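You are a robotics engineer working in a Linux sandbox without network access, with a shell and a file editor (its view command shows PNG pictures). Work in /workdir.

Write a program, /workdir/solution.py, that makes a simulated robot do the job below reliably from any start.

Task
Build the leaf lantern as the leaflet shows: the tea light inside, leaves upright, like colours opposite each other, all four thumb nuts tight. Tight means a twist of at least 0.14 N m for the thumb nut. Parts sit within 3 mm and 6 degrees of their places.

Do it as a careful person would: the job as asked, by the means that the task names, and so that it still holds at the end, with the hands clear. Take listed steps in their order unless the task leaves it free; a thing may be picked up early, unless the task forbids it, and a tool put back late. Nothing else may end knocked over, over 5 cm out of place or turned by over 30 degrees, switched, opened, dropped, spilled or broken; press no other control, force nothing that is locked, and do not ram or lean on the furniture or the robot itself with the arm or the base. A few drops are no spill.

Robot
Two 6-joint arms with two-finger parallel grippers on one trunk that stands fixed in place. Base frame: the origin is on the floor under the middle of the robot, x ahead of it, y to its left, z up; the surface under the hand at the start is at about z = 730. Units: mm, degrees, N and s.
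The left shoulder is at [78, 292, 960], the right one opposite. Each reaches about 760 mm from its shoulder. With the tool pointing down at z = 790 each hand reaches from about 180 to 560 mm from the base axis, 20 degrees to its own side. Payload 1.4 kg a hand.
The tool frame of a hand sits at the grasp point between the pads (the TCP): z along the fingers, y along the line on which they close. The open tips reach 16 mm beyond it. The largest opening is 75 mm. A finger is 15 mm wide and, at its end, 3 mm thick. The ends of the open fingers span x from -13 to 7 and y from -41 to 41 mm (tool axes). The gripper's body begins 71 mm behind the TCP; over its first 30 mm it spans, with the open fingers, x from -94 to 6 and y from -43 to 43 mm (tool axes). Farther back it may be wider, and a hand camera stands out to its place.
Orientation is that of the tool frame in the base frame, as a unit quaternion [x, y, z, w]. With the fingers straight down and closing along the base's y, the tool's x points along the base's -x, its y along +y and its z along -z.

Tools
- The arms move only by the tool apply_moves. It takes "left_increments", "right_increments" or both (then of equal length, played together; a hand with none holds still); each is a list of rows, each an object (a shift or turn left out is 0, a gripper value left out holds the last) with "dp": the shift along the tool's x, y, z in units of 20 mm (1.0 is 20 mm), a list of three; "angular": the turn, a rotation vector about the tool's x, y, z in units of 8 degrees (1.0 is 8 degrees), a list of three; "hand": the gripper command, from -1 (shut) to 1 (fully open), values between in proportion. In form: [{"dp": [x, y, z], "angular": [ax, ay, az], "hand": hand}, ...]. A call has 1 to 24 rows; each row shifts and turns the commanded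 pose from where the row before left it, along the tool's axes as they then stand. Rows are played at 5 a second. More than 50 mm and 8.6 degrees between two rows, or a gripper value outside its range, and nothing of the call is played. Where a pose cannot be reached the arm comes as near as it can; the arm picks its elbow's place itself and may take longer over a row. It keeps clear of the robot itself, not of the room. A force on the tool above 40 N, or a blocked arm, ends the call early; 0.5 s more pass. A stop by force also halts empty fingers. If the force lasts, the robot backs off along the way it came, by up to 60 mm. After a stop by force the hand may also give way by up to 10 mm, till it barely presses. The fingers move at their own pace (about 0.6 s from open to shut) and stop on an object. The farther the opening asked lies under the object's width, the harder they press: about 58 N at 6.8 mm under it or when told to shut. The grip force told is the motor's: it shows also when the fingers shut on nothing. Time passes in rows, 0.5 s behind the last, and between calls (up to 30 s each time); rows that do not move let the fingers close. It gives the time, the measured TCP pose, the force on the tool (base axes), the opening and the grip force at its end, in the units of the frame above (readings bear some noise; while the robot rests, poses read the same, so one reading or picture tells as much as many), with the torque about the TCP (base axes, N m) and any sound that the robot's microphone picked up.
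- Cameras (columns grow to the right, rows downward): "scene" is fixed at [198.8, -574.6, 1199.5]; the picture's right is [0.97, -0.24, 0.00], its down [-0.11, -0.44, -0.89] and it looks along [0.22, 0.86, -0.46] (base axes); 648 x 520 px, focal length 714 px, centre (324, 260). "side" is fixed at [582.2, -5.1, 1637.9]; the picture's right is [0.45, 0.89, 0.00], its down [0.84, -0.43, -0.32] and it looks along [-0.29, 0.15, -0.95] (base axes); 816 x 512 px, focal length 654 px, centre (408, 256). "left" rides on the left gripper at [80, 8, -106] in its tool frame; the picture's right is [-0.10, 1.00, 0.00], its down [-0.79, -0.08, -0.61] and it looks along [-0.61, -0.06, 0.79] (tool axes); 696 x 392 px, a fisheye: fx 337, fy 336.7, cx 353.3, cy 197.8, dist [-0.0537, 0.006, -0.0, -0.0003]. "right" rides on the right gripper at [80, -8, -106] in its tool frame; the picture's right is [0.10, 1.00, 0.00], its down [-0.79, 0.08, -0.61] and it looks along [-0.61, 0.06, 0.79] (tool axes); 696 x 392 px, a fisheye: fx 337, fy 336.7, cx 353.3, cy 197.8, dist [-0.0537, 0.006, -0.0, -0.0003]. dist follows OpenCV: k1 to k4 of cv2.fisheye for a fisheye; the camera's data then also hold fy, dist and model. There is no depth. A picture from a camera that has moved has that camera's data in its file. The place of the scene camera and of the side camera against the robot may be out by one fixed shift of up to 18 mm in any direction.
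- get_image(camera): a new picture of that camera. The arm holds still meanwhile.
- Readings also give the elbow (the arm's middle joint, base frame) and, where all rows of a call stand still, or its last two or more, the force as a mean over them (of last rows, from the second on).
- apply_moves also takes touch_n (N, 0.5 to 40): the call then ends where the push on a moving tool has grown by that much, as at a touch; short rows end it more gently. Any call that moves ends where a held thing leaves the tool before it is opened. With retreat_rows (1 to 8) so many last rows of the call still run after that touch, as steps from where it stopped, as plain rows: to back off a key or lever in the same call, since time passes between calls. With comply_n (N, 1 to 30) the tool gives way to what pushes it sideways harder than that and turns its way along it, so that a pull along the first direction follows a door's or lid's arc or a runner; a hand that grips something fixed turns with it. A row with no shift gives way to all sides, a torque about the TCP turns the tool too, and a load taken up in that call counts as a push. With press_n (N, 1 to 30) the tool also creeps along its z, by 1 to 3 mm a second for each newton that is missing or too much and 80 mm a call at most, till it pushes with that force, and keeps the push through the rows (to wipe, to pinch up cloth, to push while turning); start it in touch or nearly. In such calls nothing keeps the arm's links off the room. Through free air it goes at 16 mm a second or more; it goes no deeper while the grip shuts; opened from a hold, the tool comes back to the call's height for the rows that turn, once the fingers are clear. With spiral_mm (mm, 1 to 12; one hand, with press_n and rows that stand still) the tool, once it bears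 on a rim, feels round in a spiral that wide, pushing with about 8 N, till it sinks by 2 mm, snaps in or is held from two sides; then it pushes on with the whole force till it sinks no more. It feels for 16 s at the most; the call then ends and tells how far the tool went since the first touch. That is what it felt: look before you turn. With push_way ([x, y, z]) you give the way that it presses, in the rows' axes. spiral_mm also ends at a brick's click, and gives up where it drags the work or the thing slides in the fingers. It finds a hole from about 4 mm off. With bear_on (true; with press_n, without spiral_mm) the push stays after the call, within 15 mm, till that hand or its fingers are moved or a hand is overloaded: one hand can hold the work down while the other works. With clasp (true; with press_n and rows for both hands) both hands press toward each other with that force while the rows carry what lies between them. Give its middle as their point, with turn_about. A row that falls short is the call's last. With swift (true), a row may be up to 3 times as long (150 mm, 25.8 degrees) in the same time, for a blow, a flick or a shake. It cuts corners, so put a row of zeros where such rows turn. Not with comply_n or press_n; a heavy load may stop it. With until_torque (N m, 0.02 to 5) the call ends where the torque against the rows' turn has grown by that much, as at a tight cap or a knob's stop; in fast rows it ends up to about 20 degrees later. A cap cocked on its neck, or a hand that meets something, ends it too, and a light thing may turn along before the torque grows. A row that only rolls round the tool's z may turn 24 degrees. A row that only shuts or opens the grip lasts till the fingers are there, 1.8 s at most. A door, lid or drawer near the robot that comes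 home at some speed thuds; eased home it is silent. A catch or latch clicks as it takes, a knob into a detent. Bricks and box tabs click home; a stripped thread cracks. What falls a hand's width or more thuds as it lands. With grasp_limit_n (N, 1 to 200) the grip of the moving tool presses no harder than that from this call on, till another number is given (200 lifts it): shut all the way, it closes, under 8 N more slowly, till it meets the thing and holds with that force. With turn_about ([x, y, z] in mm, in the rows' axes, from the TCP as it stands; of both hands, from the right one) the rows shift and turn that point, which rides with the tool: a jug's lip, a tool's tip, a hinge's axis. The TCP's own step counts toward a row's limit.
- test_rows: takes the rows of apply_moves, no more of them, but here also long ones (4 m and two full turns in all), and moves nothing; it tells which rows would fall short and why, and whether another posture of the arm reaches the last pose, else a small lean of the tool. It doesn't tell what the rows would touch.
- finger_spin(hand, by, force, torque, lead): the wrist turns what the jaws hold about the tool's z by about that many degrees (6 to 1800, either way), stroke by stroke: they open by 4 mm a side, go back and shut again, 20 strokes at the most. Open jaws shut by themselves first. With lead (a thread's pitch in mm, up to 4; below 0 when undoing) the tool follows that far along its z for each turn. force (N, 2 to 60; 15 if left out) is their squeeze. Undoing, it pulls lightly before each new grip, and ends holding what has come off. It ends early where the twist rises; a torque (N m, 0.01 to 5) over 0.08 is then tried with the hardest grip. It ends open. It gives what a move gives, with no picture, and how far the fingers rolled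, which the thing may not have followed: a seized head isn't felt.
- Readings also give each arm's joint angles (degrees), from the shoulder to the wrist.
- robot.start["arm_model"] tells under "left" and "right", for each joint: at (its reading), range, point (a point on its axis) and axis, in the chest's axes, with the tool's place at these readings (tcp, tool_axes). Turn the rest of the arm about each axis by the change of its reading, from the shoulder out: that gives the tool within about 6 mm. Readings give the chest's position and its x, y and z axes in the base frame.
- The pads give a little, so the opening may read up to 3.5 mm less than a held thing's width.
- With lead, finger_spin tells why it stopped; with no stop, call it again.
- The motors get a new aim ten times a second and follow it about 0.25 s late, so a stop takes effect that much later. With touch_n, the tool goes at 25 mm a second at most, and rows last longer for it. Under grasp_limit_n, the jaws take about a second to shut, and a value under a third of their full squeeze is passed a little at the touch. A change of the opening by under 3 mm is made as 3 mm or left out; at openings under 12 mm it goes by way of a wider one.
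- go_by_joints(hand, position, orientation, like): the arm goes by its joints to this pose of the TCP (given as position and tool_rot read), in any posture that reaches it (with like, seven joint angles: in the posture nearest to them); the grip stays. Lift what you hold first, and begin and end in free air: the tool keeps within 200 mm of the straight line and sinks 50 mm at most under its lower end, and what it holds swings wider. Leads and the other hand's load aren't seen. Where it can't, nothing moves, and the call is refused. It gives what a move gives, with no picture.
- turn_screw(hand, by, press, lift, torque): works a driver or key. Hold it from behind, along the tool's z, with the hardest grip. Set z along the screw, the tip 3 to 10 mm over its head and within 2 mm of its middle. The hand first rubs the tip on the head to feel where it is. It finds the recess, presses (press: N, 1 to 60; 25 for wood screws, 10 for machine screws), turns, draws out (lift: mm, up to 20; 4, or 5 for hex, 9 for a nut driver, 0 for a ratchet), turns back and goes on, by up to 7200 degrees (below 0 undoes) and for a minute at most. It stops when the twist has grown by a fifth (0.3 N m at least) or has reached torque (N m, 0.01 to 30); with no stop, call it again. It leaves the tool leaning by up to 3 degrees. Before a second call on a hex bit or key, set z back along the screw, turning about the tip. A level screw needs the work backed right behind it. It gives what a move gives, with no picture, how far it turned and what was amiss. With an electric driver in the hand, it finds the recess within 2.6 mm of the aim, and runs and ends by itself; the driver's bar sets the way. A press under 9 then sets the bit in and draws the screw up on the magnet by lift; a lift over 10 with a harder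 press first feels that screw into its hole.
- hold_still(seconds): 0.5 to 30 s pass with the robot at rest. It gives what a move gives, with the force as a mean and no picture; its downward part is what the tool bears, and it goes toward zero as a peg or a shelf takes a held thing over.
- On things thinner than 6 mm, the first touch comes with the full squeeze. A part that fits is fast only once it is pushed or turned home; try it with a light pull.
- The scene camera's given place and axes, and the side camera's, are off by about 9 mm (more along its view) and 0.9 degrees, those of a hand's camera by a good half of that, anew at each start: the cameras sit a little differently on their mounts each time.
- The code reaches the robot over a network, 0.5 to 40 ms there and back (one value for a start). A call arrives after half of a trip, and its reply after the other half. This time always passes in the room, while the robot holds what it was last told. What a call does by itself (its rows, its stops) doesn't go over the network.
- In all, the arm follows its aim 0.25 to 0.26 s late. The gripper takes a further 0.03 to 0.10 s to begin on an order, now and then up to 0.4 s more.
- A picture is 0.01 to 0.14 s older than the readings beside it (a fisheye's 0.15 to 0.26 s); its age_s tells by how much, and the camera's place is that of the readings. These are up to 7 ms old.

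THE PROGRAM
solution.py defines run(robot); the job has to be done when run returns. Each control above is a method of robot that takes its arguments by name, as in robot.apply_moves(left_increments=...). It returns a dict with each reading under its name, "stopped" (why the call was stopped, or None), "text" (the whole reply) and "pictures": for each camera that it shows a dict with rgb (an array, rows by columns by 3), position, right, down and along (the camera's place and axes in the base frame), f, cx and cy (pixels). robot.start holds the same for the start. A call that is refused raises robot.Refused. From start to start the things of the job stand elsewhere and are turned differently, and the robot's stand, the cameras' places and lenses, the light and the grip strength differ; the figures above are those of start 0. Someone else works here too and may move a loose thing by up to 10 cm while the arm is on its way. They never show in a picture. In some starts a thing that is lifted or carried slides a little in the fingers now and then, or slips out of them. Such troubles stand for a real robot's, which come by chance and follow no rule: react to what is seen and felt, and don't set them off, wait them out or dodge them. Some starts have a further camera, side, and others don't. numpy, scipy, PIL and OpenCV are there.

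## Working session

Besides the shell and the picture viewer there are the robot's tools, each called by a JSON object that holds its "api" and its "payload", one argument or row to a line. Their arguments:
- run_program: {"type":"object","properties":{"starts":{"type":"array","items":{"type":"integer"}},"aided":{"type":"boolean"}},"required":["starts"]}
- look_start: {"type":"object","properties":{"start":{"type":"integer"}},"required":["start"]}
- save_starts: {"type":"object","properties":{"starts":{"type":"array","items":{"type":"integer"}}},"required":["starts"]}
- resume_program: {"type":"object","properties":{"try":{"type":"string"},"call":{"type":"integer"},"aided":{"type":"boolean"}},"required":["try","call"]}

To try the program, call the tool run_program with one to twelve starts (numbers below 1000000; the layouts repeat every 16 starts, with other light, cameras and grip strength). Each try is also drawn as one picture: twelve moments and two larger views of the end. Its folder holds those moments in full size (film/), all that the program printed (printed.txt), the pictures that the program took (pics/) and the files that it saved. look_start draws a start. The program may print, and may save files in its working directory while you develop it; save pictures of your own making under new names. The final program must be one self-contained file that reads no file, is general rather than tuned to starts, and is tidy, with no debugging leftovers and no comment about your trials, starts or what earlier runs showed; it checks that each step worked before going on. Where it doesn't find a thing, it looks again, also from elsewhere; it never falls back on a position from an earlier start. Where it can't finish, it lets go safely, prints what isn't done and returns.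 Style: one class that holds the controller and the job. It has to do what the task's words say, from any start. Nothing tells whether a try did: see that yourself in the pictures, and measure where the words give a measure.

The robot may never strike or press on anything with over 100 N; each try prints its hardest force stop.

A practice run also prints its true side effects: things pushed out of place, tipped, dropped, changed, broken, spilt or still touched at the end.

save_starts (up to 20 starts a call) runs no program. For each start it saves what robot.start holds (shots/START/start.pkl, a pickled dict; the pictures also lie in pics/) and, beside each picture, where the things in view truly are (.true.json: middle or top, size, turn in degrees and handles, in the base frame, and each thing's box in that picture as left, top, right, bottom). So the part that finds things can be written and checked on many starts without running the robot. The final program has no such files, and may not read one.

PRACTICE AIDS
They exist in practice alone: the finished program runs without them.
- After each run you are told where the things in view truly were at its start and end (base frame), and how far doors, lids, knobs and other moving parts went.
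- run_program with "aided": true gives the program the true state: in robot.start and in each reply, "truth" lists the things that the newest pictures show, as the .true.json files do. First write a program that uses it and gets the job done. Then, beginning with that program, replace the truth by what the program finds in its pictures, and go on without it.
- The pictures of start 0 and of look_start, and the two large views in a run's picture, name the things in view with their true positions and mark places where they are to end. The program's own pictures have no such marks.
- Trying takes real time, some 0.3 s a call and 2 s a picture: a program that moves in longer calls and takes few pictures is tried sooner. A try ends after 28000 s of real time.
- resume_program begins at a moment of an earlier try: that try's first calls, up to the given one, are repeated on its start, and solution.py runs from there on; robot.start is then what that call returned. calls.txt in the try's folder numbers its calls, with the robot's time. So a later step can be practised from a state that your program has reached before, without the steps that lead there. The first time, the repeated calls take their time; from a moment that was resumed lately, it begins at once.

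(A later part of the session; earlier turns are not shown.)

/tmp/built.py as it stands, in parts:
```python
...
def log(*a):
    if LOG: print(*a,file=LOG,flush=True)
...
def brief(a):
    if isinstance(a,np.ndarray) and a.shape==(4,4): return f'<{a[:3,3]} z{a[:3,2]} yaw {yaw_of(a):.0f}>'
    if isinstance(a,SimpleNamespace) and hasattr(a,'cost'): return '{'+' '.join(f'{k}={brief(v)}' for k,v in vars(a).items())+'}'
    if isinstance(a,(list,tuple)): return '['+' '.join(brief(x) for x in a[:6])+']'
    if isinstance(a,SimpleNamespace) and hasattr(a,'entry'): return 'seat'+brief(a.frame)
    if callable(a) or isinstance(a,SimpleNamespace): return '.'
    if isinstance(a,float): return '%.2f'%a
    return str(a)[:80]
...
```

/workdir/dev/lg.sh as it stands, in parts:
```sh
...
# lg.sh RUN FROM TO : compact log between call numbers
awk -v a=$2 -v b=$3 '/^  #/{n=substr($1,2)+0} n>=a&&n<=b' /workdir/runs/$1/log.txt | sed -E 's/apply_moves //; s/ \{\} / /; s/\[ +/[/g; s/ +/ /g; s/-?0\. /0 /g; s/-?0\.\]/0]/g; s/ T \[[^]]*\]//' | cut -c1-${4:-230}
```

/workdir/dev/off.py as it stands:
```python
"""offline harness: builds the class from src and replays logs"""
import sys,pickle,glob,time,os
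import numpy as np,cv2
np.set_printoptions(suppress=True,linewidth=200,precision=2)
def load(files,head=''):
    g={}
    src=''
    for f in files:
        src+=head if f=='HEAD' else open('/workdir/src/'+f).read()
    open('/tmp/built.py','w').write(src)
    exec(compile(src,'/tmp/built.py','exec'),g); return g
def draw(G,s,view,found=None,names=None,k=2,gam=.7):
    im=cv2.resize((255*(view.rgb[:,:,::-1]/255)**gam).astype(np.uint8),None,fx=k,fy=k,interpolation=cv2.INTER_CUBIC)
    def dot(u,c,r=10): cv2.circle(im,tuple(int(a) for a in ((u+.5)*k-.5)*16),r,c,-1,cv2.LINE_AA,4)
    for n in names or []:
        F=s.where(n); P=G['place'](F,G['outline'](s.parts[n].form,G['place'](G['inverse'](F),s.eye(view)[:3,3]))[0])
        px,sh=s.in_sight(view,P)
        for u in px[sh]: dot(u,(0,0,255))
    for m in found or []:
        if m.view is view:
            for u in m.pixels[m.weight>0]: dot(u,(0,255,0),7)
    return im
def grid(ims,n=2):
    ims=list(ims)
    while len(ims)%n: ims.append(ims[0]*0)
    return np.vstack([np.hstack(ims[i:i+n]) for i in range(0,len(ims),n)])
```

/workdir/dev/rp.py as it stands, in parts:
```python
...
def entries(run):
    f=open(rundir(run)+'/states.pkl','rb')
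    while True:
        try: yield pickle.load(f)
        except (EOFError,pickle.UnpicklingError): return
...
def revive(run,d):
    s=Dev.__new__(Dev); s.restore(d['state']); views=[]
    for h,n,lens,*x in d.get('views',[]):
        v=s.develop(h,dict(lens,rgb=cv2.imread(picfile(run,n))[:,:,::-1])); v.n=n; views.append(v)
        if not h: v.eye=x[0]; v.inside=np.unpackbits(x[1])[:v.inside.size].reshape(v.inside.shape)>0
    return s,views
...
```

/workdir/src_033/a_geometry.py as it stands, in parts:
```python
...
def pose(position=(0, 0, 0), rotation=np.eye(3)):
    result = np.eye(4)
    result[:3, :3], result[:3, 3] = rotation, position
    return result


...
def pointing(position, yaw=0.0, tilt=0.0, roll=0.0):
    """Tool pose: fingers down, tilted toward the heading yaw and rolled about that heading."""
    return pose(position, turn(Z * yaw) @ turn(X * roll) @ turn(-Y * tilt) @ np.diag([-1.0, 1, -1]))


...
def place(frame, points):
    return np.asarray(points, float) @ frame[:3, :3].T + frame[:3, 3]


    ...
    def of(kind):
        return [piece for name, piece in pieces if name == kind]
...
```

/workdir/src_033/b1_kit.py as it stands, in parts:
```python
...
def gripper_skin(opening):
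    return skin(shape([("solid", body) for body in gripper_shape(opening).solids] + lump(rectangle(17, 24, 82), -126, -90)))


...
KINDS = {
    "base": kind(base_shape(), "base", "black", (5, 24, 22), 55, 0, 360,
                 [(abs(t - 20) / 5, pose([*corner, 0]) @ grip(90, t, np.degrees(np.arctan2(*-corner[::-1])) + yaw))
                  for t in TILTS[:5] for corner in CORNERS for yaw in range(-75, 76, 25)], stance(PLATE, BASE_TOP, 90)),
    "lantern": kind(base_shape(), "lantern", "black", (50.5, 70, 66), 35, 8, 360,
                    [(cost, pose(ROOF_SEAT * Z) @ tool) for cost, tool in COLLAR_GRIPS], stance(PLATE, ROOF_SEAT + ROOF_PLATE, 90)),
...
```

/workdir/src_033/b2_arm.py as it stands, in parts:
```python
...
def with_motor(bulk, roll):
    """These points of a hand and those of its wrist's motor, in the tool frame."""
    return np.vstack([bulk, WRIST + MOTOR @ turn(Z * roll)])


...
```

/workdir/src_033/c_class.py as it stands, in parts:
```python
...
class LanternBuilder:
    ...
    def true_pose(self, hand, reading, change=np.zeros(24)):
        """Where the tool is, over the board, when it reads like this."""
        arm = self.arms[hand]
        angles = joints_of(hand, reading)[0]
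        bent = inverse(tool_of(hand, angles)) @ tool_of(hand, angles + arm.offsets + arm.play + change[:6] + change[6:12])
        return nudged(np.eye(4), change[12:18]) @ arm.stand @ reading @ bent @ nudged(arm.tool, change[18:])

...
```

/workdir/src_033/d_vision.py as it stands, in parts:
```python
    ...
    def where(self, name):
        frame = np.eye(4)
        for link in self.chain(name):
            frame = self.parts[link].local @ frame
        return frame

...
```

View /workdir/runs/033_start70/film.png

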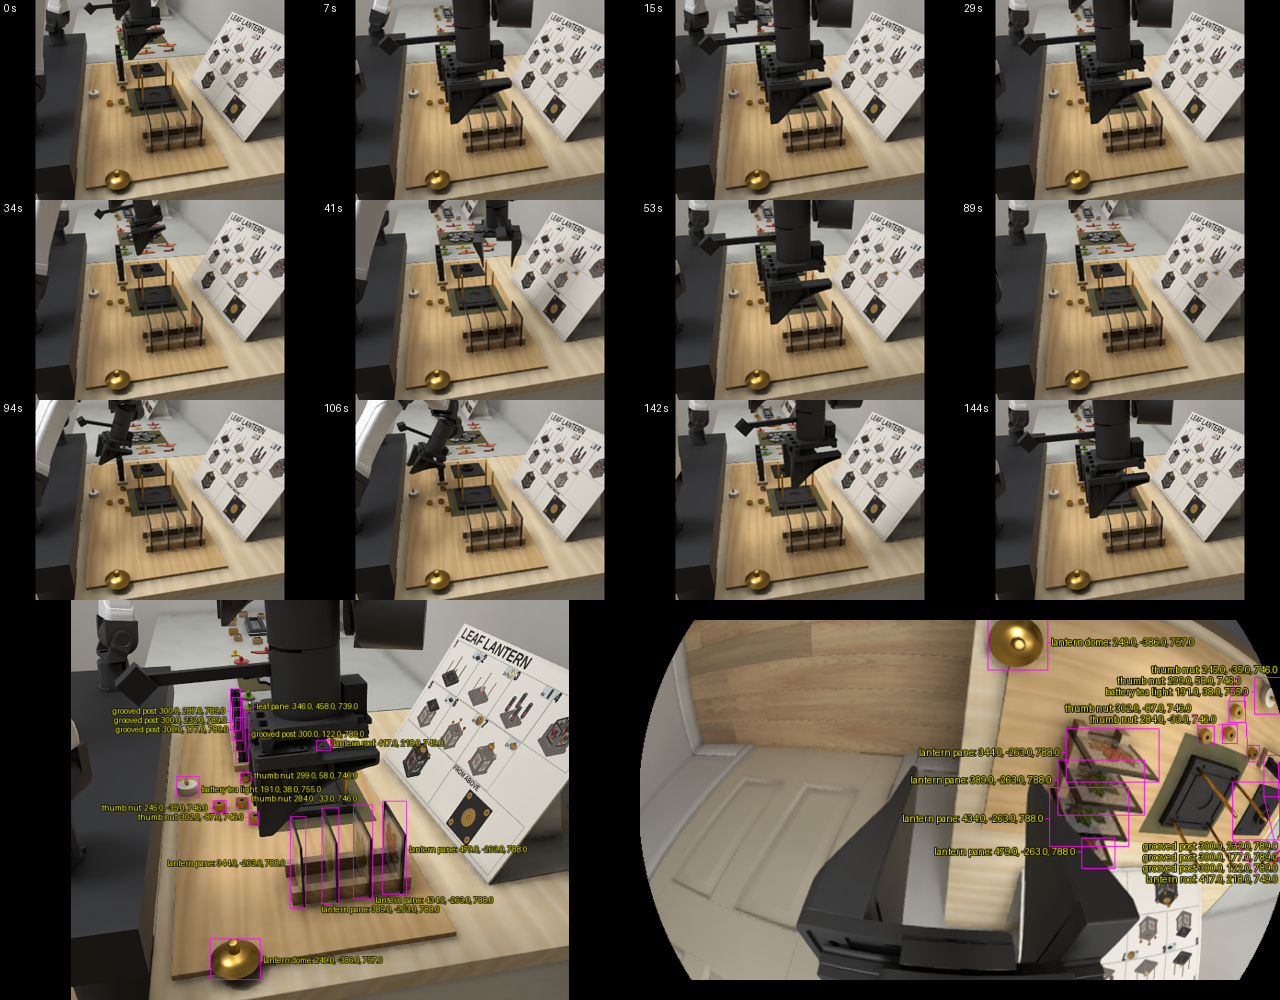

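```bash
cd /workdir/dev; sed -n 1,30p rp.py; cat > t7.py <<'E'
from rp import *
E=list(entries('033_start70'))
e=[x for x in E if x['tag']=='study' and x['n']==36][0]
s=revive('033_start70',e)
if isinstance(s,tuple): s=s[0]
h='right'; here=s.where(h); goal=s.true_pose(h,s.arms[h].aim)
print(brief(here),brief(goal),s.arms[h].offsets,brief(s.where('post0')),brief(s.where('light')))
import pickle
for nm,T in(('here',here),('goal',s.true_pose(h,pointing([193.7,36.6,813.9])) )):
    if nm=='goal': T=pose([-155.81,66.74,67.75],Rotation.align_vectors([[-0.49,-0.08,-0.87],[np.cos(np.radians(-172))*.87,np.sin(np.radians(-172))*.87,.49]],[Z,X])[0].as_matrix())
    b=with_motor(gripper_skin(52),s.arms[h].angles[5]); P=place(T,b); Q=place(s.where('post0'),KINDS['post'].skin)
    d,i=cKDTree(Q).query(P); k=d.argmin(); print(nm,d[k],b[k],P[k],Q[i[k]])
E
python t7.py
```

```text
"""replay looks: rp.py RUN OUT n[,zoom[,name]] ..."""
from off import *
import types
def build():
    src=''.join(open(f).read() for f in sorted(glob.glob('/workdir/src/[a-y]*.py')))+open('/workdir/dev/devmix.py').read()
    open('/tmp/built.py','w').write(src); g={'__name__':'off'}; exec(compile(src,'/tmp/built.py','exec'),g); return g
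G=build(); globals().update({k:v for k,v in G.items() if k[0]!='_' and k not in('log',)})
def rundir(run): return f'/workdir/runs/{run}' if os.path.isdir(f'/workdir/runs/{run}') else sorted(glob.glob(f'/workdir/runs/{run}*'))[-1]
def entries(run):
    f=open(rundir(run)+'/states.pkl','rb')
    while True:
        try: yield pickle.load(f)
        except (EOFError,pickle.UnpicklingError): return
def picfile(run,n):
    R=rundir(run); calls=[int(l.split()[0]) for l in open(R+'/calls.txt') if 'get_image' in l]
    pics=sorted([f for f in glob.glob(R+'/pics/*.png') if not os.path.basename(f).startswith('000_')],key=lambda f:int(os.path.basename(f).split('_')[0]))
    return dict(zip(calls[::-1],pics[::-1]))[n]
def revive(run,d):
    s=Dev.__new__(Dev); s.restore(d['state']); views=[]
    for h,n,lens,*x in d.get('views',[]):
        v=s.develop(h,dict(lens,rgb=cv2.imread(picfile(run,n))[:,:,::-1])); v.n=n; views.append(v)
        if not h: v.eye=x[0]; v.inside=np.unpackbits(x[1])[:v.inside.size].reshape(v.inside.shape)>0
    return s,views
def crop(s,v,found,names,k,centre=None,size=(700,440),gam=.6):
    im=draw(G,s,v,found,names,k,gam)
    if centre is None: return im
    u=(project(v.lens,place(inverse(s.eye(v)),centre))+.5)*k
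    return cv2.getRectSubPix(im,size,(float(u[0]),float(u[1])))
if __name__=='__main__':
    run=sys.argv[1]; ims=[]; E={}
<[-154.26   81.7    85.95] z[-0.5   0.01 -0.86] yaw -168> <[-154.26   81.7    85.95] z[-0.5   0.01 -0.86] yaw -168> [-0.05  0.75 -0.43 -0.51  1.63 -0.  ] <[-49.95 150.02  -0.  ] z[-0.  0.  1.] yaw -0> <[-159.16   65.98    0.14] z[-0.01  0.01  1.  ] yaw -7>
here 0.9943997351782904 [-88.39  51.   -54.67] [-59.65 147.82  94.78] [-60.03 147.2   94.11]
goal 5.892286295074051 [-94.  51. -71.] [-47.64 134.23  82.67] [-48.29 140.08  82.36]
```

```bash
cd /workdir; cat > dev/of.sh <<'E'
#!/bin/sh
# of.sh RUN FROM TO : moves with force + offsets, compact
awk -v a=$2 -v b=$3 '/^  #/{n=substr($1,2)+0} n>=a&&n<=b' /workdir/runs/$1/log.txt | grep '^  #\|<< offset\|^!!\|^>> [ilp][neo]\|regain' | sed -E 's/apply_moves //; s/ \{\} t [0-9.]+ / /; s/ T \[[^]]*\]//; s/<< offset [a-z0-9]+/  ->/; s/ [0-9.]+s$//; s/ +/ /g' | uniq | cut -c1-110 | awk '/^ #/{printf "\n%s",$0;next}{printf " %s",$0}'; echo
E
sh dev/of.sh 033_start74 372 424
```

```text
 #373 right 17 w 2.0 F [-0.4, -0.1, 0.6] 
 #376 right 2 w 2.0 F [3.3, 2.8, 0.4] 
 #379 right 2 w 2.0 F [-0.5, 0.6, -0.5] 
 #380 right 2 w 2.0 F [0.4, -0.5, -0.1] 
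 #381 right 2 w 2.0 F [-1.5, -1.0, -0.6] 
 #382 right 2 w 2.0 F [2.3, 1.7, 0.4] 
 #385 right 2 w 2.0 F [-1.9, -1.4, -0.6] 
 #386 right 2 w 2.0 F [1.8, 0.6, 0.2] 
 #387 right 2 w 2.0 F [0.1, 0.6, 0.2] 
 #388 right 2 w 2.0 F [-3.2, -2.1, -1.4]   -> [ -0.97 0.19 102.73]
 #391 right 4 w 2.0 F [2.3, 1.0, 0.8]   -> [-1.57 -0.36 92.74]
 #394 right 3 w 2.0 F [1.7, 2.0, 0.3]   -> [-0.75 -0.89 79.78]
 #397 right 6 w 2.0 F [0.0, 0.8, 0.3]   -> [-1.18 0.17 45.98]
 #400 right 5 w 2.0 F [2.1, 0.4, 0.8]  << regain pane0 True  -> [ -0.92 -13.6 9.02]
 #403 right 5 w 2.0 F [0.4, 0.0, 4.9]   -> [-0.49 -8.23 -0.64] !! TROUBLE 405 the right hand does not get the pane right down
 #406 right 8 w 2.0 F [-1.7, -1.5, -1.4]  >> install [pane0 pane1 pane2 pane3] seat<[50. 0. 11.] z[0. 0. 1.] yaw 90> >> insert right pane0 seat<[50. 0. 11.] z[0. 0. 1.] yaw 90>
 #409 right 2 w 2.0 F [-1.7, -0.7, -1.1] 
 #410 right 2 w 2.0 F [2.4, 1.7, 0.8] 
 #411 right 2 w 2.0 F [-3.5, -1.8, -0.7] 
 #412 right 2 w 2.0 F [-2.1, -1.1, -0.9]   -> [ 0.62 -0.12 103.97]
 #415 right 5 w 2.0 F [1.9, 1.5, 1.1]  << regain pane0 False  -> [-1.37 -0.81 92.11]
 #418 right 3 w 2.0 F [0.2, -0.6, 7.0]  << regain pane0 False  -> [-0.54 0.5 84.96]
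 #421 right 7 w 2.0 F [-4.3, -8.1, 29.9]  << regain base False << regain pane0 False  -> [-2.25 32.44 71.05] !! TROUBLE 423 the right hand does not get the pane right down
 #424 right 6 w 2.0 F [-4.4, -3.0, -2.5]  >> install [pane0 pane1 pane2 pane3] seat<[50. 0. 11.] z[0. 0. 1.] yaw 90> >> insert right pane0 seat<[50. 0. 11.] z[0. 0. 1.] yaw 90>
```

```bash
cd /workdir/dev; sed -n 30,50p rp.py; grep "look" ../runs/033_start74/log.txt | awk '/ 40[0-5]\)/' | cut -c1-420 | tail -2
```

```text
    run=sys.argv[1]; ims=[]; E={}
    for d in entries(run):
        for v in d.get('views',[]):
            if v[0]: E[v[1]]=d
    for a in sys.argv[3:]:
        a=a.split(','); n=min(k for k in E if k>=int(a[0])); d=E[n]; s,views=revive(run,d)
        f=s.study(views,d['names'],d['reaches'],d['slack']); v=[v for v in views if v.n==n][0]
        k=float(a[1]) if len(a)>1 else 1
        c=place(s.where(a[2]),[0,0,float(a[3]) if len(a)>3 else 10]) if len(a)>2 else None
        im=crop(s,v,f if k>1.5 else None,[] if len(a)>4 else ['board']+d['names'],k,c)
        if c is None: im=cv2.resize(im,(700,440)) if k==1 else im
        cv2.putText(im,str(n),(5,25),0,.8,(0,0,255),2); ims.append(im)
    cv2.imwrite(sys.argv[2],grid(ims,2 if ims[0].shape[1]<800 else 1))
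   look [('right', 401), ('left', 402)] board 0.98 right [-0.01  0.01 -0.02  0.    0.    0.01] left [ 0.01  0.03 -0.    0.    0.    0.  ] | pane0 0.55/74 [ 0.4  -0.04 -0.01 -0.06 -0.26  0.05] | base 0.83/259 [-0.02  0.01 -0.01 -0.    0.01 -0.02] | post0 0.84/67 [-0.    0.01 -0.04 -0.   -0.01  0.  ] | post1 0.79/65 [-0.    0.01 -0.02 -0.02 -0.    0.04] | post2 0.91/153 [ 0.01 -0.01  0.01  0.   -0.    0.01] | post3 0.8
   look [('right', 404), ('left', 405)] board 0.96 right [-1.09  1.25  0.35 -0.12  0.01 -0.19] left [ 0.04  0.23  0.01 -0.   -0.01 -0.01] | pane0 0.64/37 [-0.51  0.13 -0.03  0.03  0.24  0.06] | base 0.81/255 [ 0.29  0.04  0.36  0.46  0.31 -0.14] | post0 0.68/65 [-0.21 -0.05  0.14 -0.03 -0.06 -0.24] | post1 0.70/96 [ 0.04  0.11  0.56 -0.13 -0.03  1.09] | post2 0.88/154 [-0.06  0.23  0.35  0.02  0.16  0.13] | post3 0.7
```

```bash
cd /workdir; wc -l src/*; ls dev; ls runs | tail -15
```

```text
   228 src/a_geometry.py
   210 src/b1_kit.py
    75 src/b2_arm.py
   252 src/c_class.py
   239 src/d_vision.py
   220 src/e_find.py
    95 src/f_survey.py
   190 src/g_plan.py
   251 src/h_handle.py
   117 src/i_nuts.py
   117 src/j_job.py
     4 src/z_run.py
  1998 total
aik.py
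arm.pkl
ba0.py
ba1.py
ba2.py
bp.py
crop.py
devmix.py
dry.py
ed.py
edge0.py
fd.py
feas.py
fing.py
fing2.py
ik_part.py
ins.py
l2.sh
ld.py
lg.sh
lib0.py
mat.py
meas.py
mk.sh
mont.py
nl.sh
of.sh
off.py
p1.py
p2.py
reach.py
reach2.py
rp.py
show1.py
sv.py
t1.py
t2.py
t3.py
t4.py
t5.py
t6.py
t7.py
tune.py
vis0.py
x1.py
x10.py
x11.py
x12.py
x13.py
x2.py
x3.py
x4.py
x5.py
x6.py
x7.py
x8.py
x9.py
xlib.py
032_start59
032_start60
032_start63
033_start64
033_start66
033_start67
033_start69
033_start70
033_start71
033_start72
033_start73
033_start74
033_start75
033_start76
033_start79
```

```bash
cd /workdir; cat src/h_handle.py
```

```text
    # ------------------------------------------------------------------------ taking and putting

    def stand_by(self, hand, work):
        """Sets the hand to watch the lantern, if there is a place for it clear of the other one's work."""
        goal, self.arms[hand].watching = self.lookout(hand, work), False
        if goal is not None:
            self.travel(hand, goal, 75)
            self.arms[hand].watching = True

    def watch(self, hand, name, reaches=(6, 3, 2), give=1.0):
        """A look at the part and at the lantern. Returns whether the part is seen where it is thought to be."""
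        part, base = self.parts[name], self.parts["base"]
        near = length((self.where(name) - self.where("base"))[:2, 3]) < 120
        views = [self.snap(other) for other in ([hand, OTHER[hand]] if near and self.arms[OTHER[hand]].watching else [hand])]
        names = list(dict.fromkeys([name, *self.family("base")]))
        before = part.local
        self.study(views, names, reaches, {name: give * np.array(part.slack)})
        share, marks = self.agreement("base")
        if share < 0.6 and marks > 60 and not base.parent:
            guesses = [nudged(base.local, [*shift, 0, 0, yaw]) for yaw in (0, -6, 6) for shift in [(0, 0, 0), *(7 * circle(4))]]
            found = self.candidates([self.freeze(copy(view)) for view in views], self.lantern_stance(), base.local[:3, 3], 120, 120)
            guesses += [upright([*frame[:2, 3], base.local[2, 3]], yaw_of(base.local) + wrap(yaw_of(frame) - yaw_of(base.local), 90))
                        for _, frame in found[:4]]
            self.regain(views, "base", guesses)
            self.study(views, names)
        if not part.parent and name != "base" and self.agreement(name)[0] < 0.6:
            if self.regain(views, name, [shifted(before, shift) for shift in [0, *(3 * circle(6)), *(7 * circle(8))]]):
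                part.rest = None
            self.study(views, names)
        if part.parent in HANDS and self.agreement(name)[0] < 0.6:
            down = inverse(self.where(hand))[:3, :3] @ -Z
            self.regain(views, name, [pose(PAD + drop * down, turn(angle * Y)) @ pose(-PAD) @ part.local
                                      for drop in (0, 4, 8, 13) for angle in (0, -7, 7, -15, 15)])
            self.study(views, names)
        return self.agreement(name)[0] > 0.45

    def lantern_stance(self):
        return KINDS["lantern" if "roof" in self.family("base") else "base"].stance

    def steer(self, hand, goal, within=0.7):
        """Short moves until the readings put the hand at the goal. Returns whether any was needed."""
        for count in range(4):
            error = twist_between(goal, self.where(hand))
            if length(error[:3] * np.sqrt(1 - 0.9 * goal[2, :3] ** 2)) < within and length(error[3:]) < 1.2 * within:
                break
            self.correct(hand, goal, 0.8 if length(error) < 4 else 1.0)
            lead = length((self.arms[hand].aim - self.reading(hand))[:2, 3])
            if self.reply[hand + "_force"][2] > 8 or lead > (25 if self.arms[hand].load == "base" else 14):
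                self.bar(hand, goal, "is held up by something")
        return count > 0

    def close_on(self, hand, name, squeeze=FULL_SQUEEZE):
        kind = self.parts[name].kind
        self.arms[hand].release = kind.release
        self.set_opening(hand, 0, grasp_limit_n=squeeze)
        if not -min(3, 0.6 * kind.width) < self.width(hand) - kind.width < (4.5 if squeeze == FULL_SQUEEZE else 7):
            self.lose(name, "was not between the fingers")

    def reach_for(self, hand, name, grip):
        """Brings the open fingers round the part by sight."""
        kind = self.parts[name].kind
        self.make_room(hand, [self.where(name) @ grip])
        self.travel(hand, shifted(self.where(name) @ grip, kind.rise * Z), kind.opening)
        for share, give, reaches in ((1, 3, (12, 6, 3, 2)), (0.45, 1, (6, 3, 2))):
            if share < 1:
                self.correct(hand, shifted(self.where(name) @ grip, share * kind.rise * Z))
            if not self.watch(hand, name, reaches, give):
                if self.agreement(name)[1] < 8:
                    self.bar(hand, self.where(name) @ grip, f"does not see the {kind.title}")
                self.lose(name, "is not where it was")
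        self.correct(hand, self.where(name) @ grip, pace=12)
        self.watch(hand, name)
        self.steer(hand, self.where(name) @ grip, 1.0)

    def pick(self, hand, name, grip):
        """Grips the part where it is seen, and lifts it.

        A pane that only a slanted hand reaches would jam in its slot: it is pinched lightly and kept upright until it is out."""
        part, arm = self.parts[name], self.arms[hand]
        if arm.load == name:
            return
        self.reach_for(hand, name, grip)
        self.handled, part.haunts = name, [lying(part.parent, part.local, part.slack, part.rest)]
        askew, frame = name in PANES and abs(grip[2, 1]) > 0.03, self.where(name)
        taken = inverse(frame) @ self.where(hand)
        self.close_on(hand, name, PINCH if askew else FULL_SQUEEZE)
        part.rest = None
        if not askew:
            self.watch(hand, name)
            taken = inverse(self.where(name)) @ self.where(hand)
        part.parent, part.local = hand, inverse(centred(taken, name in POSTS + PANES))
        part.slack, arm.load, arm.held_width = IN_GRIP, name, min(self.width(hand), part.kind.width)
        if askew:
            for height in (0, 0, 6, 12, 18, 26, part.kind.lift):
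                self.correct(hand, upright(frame[:3, 3] + height * Z, yaw_of(frame)) @ taken)
            self.set_opening(hand, 0, grasp_limit_n=FULL_SQUEEZE)
        else:
            self.run_rows(hand, [shifted(arm.aim, part.kind.lift * Z)], pace=15, rest=2)
        self.watch(hand, name, give=2)

    def offset(self, name, seat):
        """How far the part is from the seat, along the axes of what bears that."""
        return (self.where(name) - self.seat_pose(seat))[:3, 3] @ self.where(seat.parent)[:3, :3]

    def over(self, name, seat, shift):
        """Pose of the hand that has its part so far from the seat."""
        return self.where(seat.parent) @ shifted(seat.frame, shift) @ inverse(self.parts[name].local)

    def line_up(self, hand, name, seat, shift, within=0.7):
        """Brings the held part there by sight."""
        for attempt in range(4):
            if not self.steer(hand, self.over(name, seat, shift), within) and attempt:
                break
            self.watch(hand, name)

    def insert(self, hand, name, seat):
        """Lowers the held part into its seat. Returns the seat, turned as the part now sits in it."""
        part = self.parts[name]
        strain, spin = self.best_turn(hand, name, inverse(part.local), seat, self.skylines(name), part.kind.release)
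        seat = copy(seat)
        seat.frame = seat.frame @ spin
        part.haunts[1:] = [seated(seat)] if seat.entry else []
        work = [self.over(name, seat, height * Z) for height in (0, seat.hover, seat.hover + 10)]
        above = work[2] if self.reach(hand, work[2:]) > 3 else work[1]
        self.make_room(hand, work)
        self.travel(hand, above)
        if seat.parent and not self.arms[OTHER[hand]].watching:
            self.stand_by(OTHER[hand], work)
            self.travel(hand, above)
        self.watch(hand, name, (10, 6, 3, 2), 2)
        for trial in [(0, 0, 0), (0, 0, 0), *(0.8 * circle(5))]:
            self.line_up(hand, name, seat, trial + (seat.entry + 3) * Z, 0.7 if seat.entry else 2)
            push = self.offset(name, seat)[2] - max(seat.entry - 6, -2)
            self.run_rows(hand, [shifted(self.arms[hand].aim, -push * Z)], pace=3)
            self.watch(hand, name)
            offset = self.offset(name, seat)
            if offset[2] < max(seat.entry - 3, 1.7) and (length(offset[:2]) < 1.8 or not seat.sweep):
                break
            self.go(hand, self.over(name, seat, (seat.entry + 5) * Z))
        else:
            self.bar(hand, work[0], f"does not get the {part.kind.title} in")
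        for height in (80, 45, 18, 6, -2, -2):
            if height < min(seat.entry - 8, self.offset(name, seat)[2] - 3.5):
                self.correct(hand, self.over(name, seat, height * Z), pace=8 if height > 0 else 3)
                self.watch(hand, name)
                if self.offset(name, seat)[2] > height + 8:
                    break
        if self.offset(name, seat)[2] > (1.8 if seat.parent else 3.5) or seat.entry and length(self.offset(name, seat)[:2]) > 5:
            self.bar(hand, work[0], f"does not get the {part.kind.title} right down")
        return seat

    def let_go(self, hand, name, seat):
        """Opens the fingers, draws the hand out, and sees where the part has stayed."""
        part, self.arms[hand].load = self.parts[name], None
        self.attach(name, seat.parent)
        if seat.entry:
            part.slack, part.rest = SEATED, seat.frame
        elif lean_of(part.local) < 30:
            part.slack = TIPPED if name == "base" else FLAT
            part.local = upright([*part.local[:2, 3], 0 if seat.free else seat.frame[2, 3]], yaw_of(part.local))
        self.set_opening(hand, part.kind.release)
        self.back_off(hand)
        if lean_of(part.local) >= 30 or not self.watch(hand, name, (8, 4, 2)):
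            self.lose(name, "has not stayed as it was put")

    def back_off(self, hand):
        """Raises the hand until it is clear of everything, or as far as it reaches."""
        here, skyline = self.where(hand), self.skyline(10, floor=28)
        bulk = with_motor(self.bulk(hand, self.width(hand)), self.arms[hand].angles[5])
        for height in range(0, 160, 5):
            if self.headroom(bulk, [shifted(here, height * Z)], skyline) > 10 or self.reach(hand, [shifted(here, (height + 5) * Z)]) < 2:
                break
        if height:
            self.go(hand, shifted(here, height * Z), pace=20)

    def take_fallen(self, name):
        part, plan = self.parts[name], self.plan_righting(name)
        part.local, part.rest, part.slack = plan.frame, plan.frame, PROPPED / 2
        self.pick(plan.hand, name, plan.grip)
        self.back_off(plan.hand)

    def set_aside(self, name, onward=None):
        """Stands a part on a free spot, from where it is easily taken."""
        plan, spot = self.plan_aside(name, onward)
        if not plan and not self.parts[name].parent:
            self.take_fallen(name)
            plan, spot = self.plan_aside(name, onward)
        if not plan:
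            raise self.Trouble(f"there is no place to put the {self.parts[name].kind.title} down")
        self.pick(plan.hand, name, plan.grip)
        self.let_go(plan.hand, name, self.insert(plan.hand, name, spot))

    def fetch(self, names, seat):
        """Takes whichever of these parts goes best to the seat; by way of a free spot where no grip suits both ends."""
        for _ in range(3):
            best = SimpleNamespace(cost=np.inf, hand=None)
            names = [self.handled] if self.handled in names else names
            for name in names:
                best = min(best, self.plan(name, seat, best.cost), key=lambda plan: plan.cost)
            if best.hand:
                work = [shifted(best.goal, share * seat.hover * Z) for share in (0, 0.5, 1)]
                self.stand_by(OTHER[best.hand], work + [shifted(self.where(best.name) @ best.grip, height * Z) for height in (0, 60)])
                self.pick(best.hand, best.name, best.grip)
                return best.hand, best.name
            self.set_aside(min(names, key=lambda name: self.ease(name, self.where(name), self.skylines(name))), seat)
        raise self.Trouble(f"no hand can take the {self.parts[names[0]].kind.title} to its place")

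    def drag_base(self, site):
        """Slides the bare base toward the site by the rod that lags most, until the base has swung too far round behind it."""
        base, target = self.parts["base"], seat(site, hover=30, parent=None)
        way = unit((site - base.local)[:3, 3] * [1, 1, 0])
        costs = np.array([cost - way @ (place(site, tool[:3, 3]) / 3 - place(base.local, tool[:3, 3]) / 4.5) for cost, tool in base.kind.grips])
        lags = [(cost, tool) for cost, (_, tool) in zip(costs - costs.min(), base.kind.grips)]
        plan = self.plan("base", target, grips=lags)
        if not plan.hand:
            raise self.Trouble("no hand can move the base")
        self.make_room(plan.hand, [plan.goal])
        self.reach_for(plan.hand, "base", plan.grip)
        self.close_on(plan.hand, "base")
        base.slack, goal, swung = TIPPED, self.where(plan.hand), abs(yaw_of(base.local) - yaw_of(site))
        for _ in range(30):
            step = (site - base.local)[:3, 3] * [1, 1, 0]
            if length(step) < 4 or abs(yaw_of(base.local) - yaw_of(site)) > max(9, swung + 3):
                break
            goal, before = shifted(goal, step * min(1, 14 / length(step))), self.where(plan.hand)
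            self.correct(plan.hand, goal, pace=8)
            base.local = shifted(base.local, (self.where(plan.hand) - before)[:3, 3] * [1, 1, 0])
            self.watch(plan.hand, "base", (14, 8, 4, 2), 4)
        self.let_go(plan.hand, "base", target)

    def carry_lantern(self, site):
        """Carries the closed lantern by its collar, just clear of the board, to the site."""
        base, target = self.parts["base"], seat(site, hover=30, parent=None)
        plan = self.plan("base", target)
        if not plan.hand:
            raise self.Trouble("no hand can move the lantern")
        self.make_room(plan.hand, [plan.goal])
        self.pick(plan.hand, "base", plan.grip)
        start = upright([*self.where("base")[:2, 3], 0], yaw_of(self.where("base")))
        count = int(length(twist_between(start, site)) / 40) + 1
        for step in range(count):
            frame = shifted(between(start, site, (step + 1) / count), base.kind.lift * Z)
            self.correct(plan.hand, frame @ inverse(base.local), pace=8, swing=3)
            self.watch(plan.hand, "base")
        self.line_up(plan.hand, "base", target, 4 * Z, 0.9)
        self.put_lantern_down(plan.hand)

    def put_lantern_down(self, hand):
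        self.run_rows(hand, [shifted(self.arms[hand].aim, -(self.where("base")[2, 3] + 4) * Z)], pace=3)
        self.let_go(hand, "base", seat(pose(MAT), parent=None))
```

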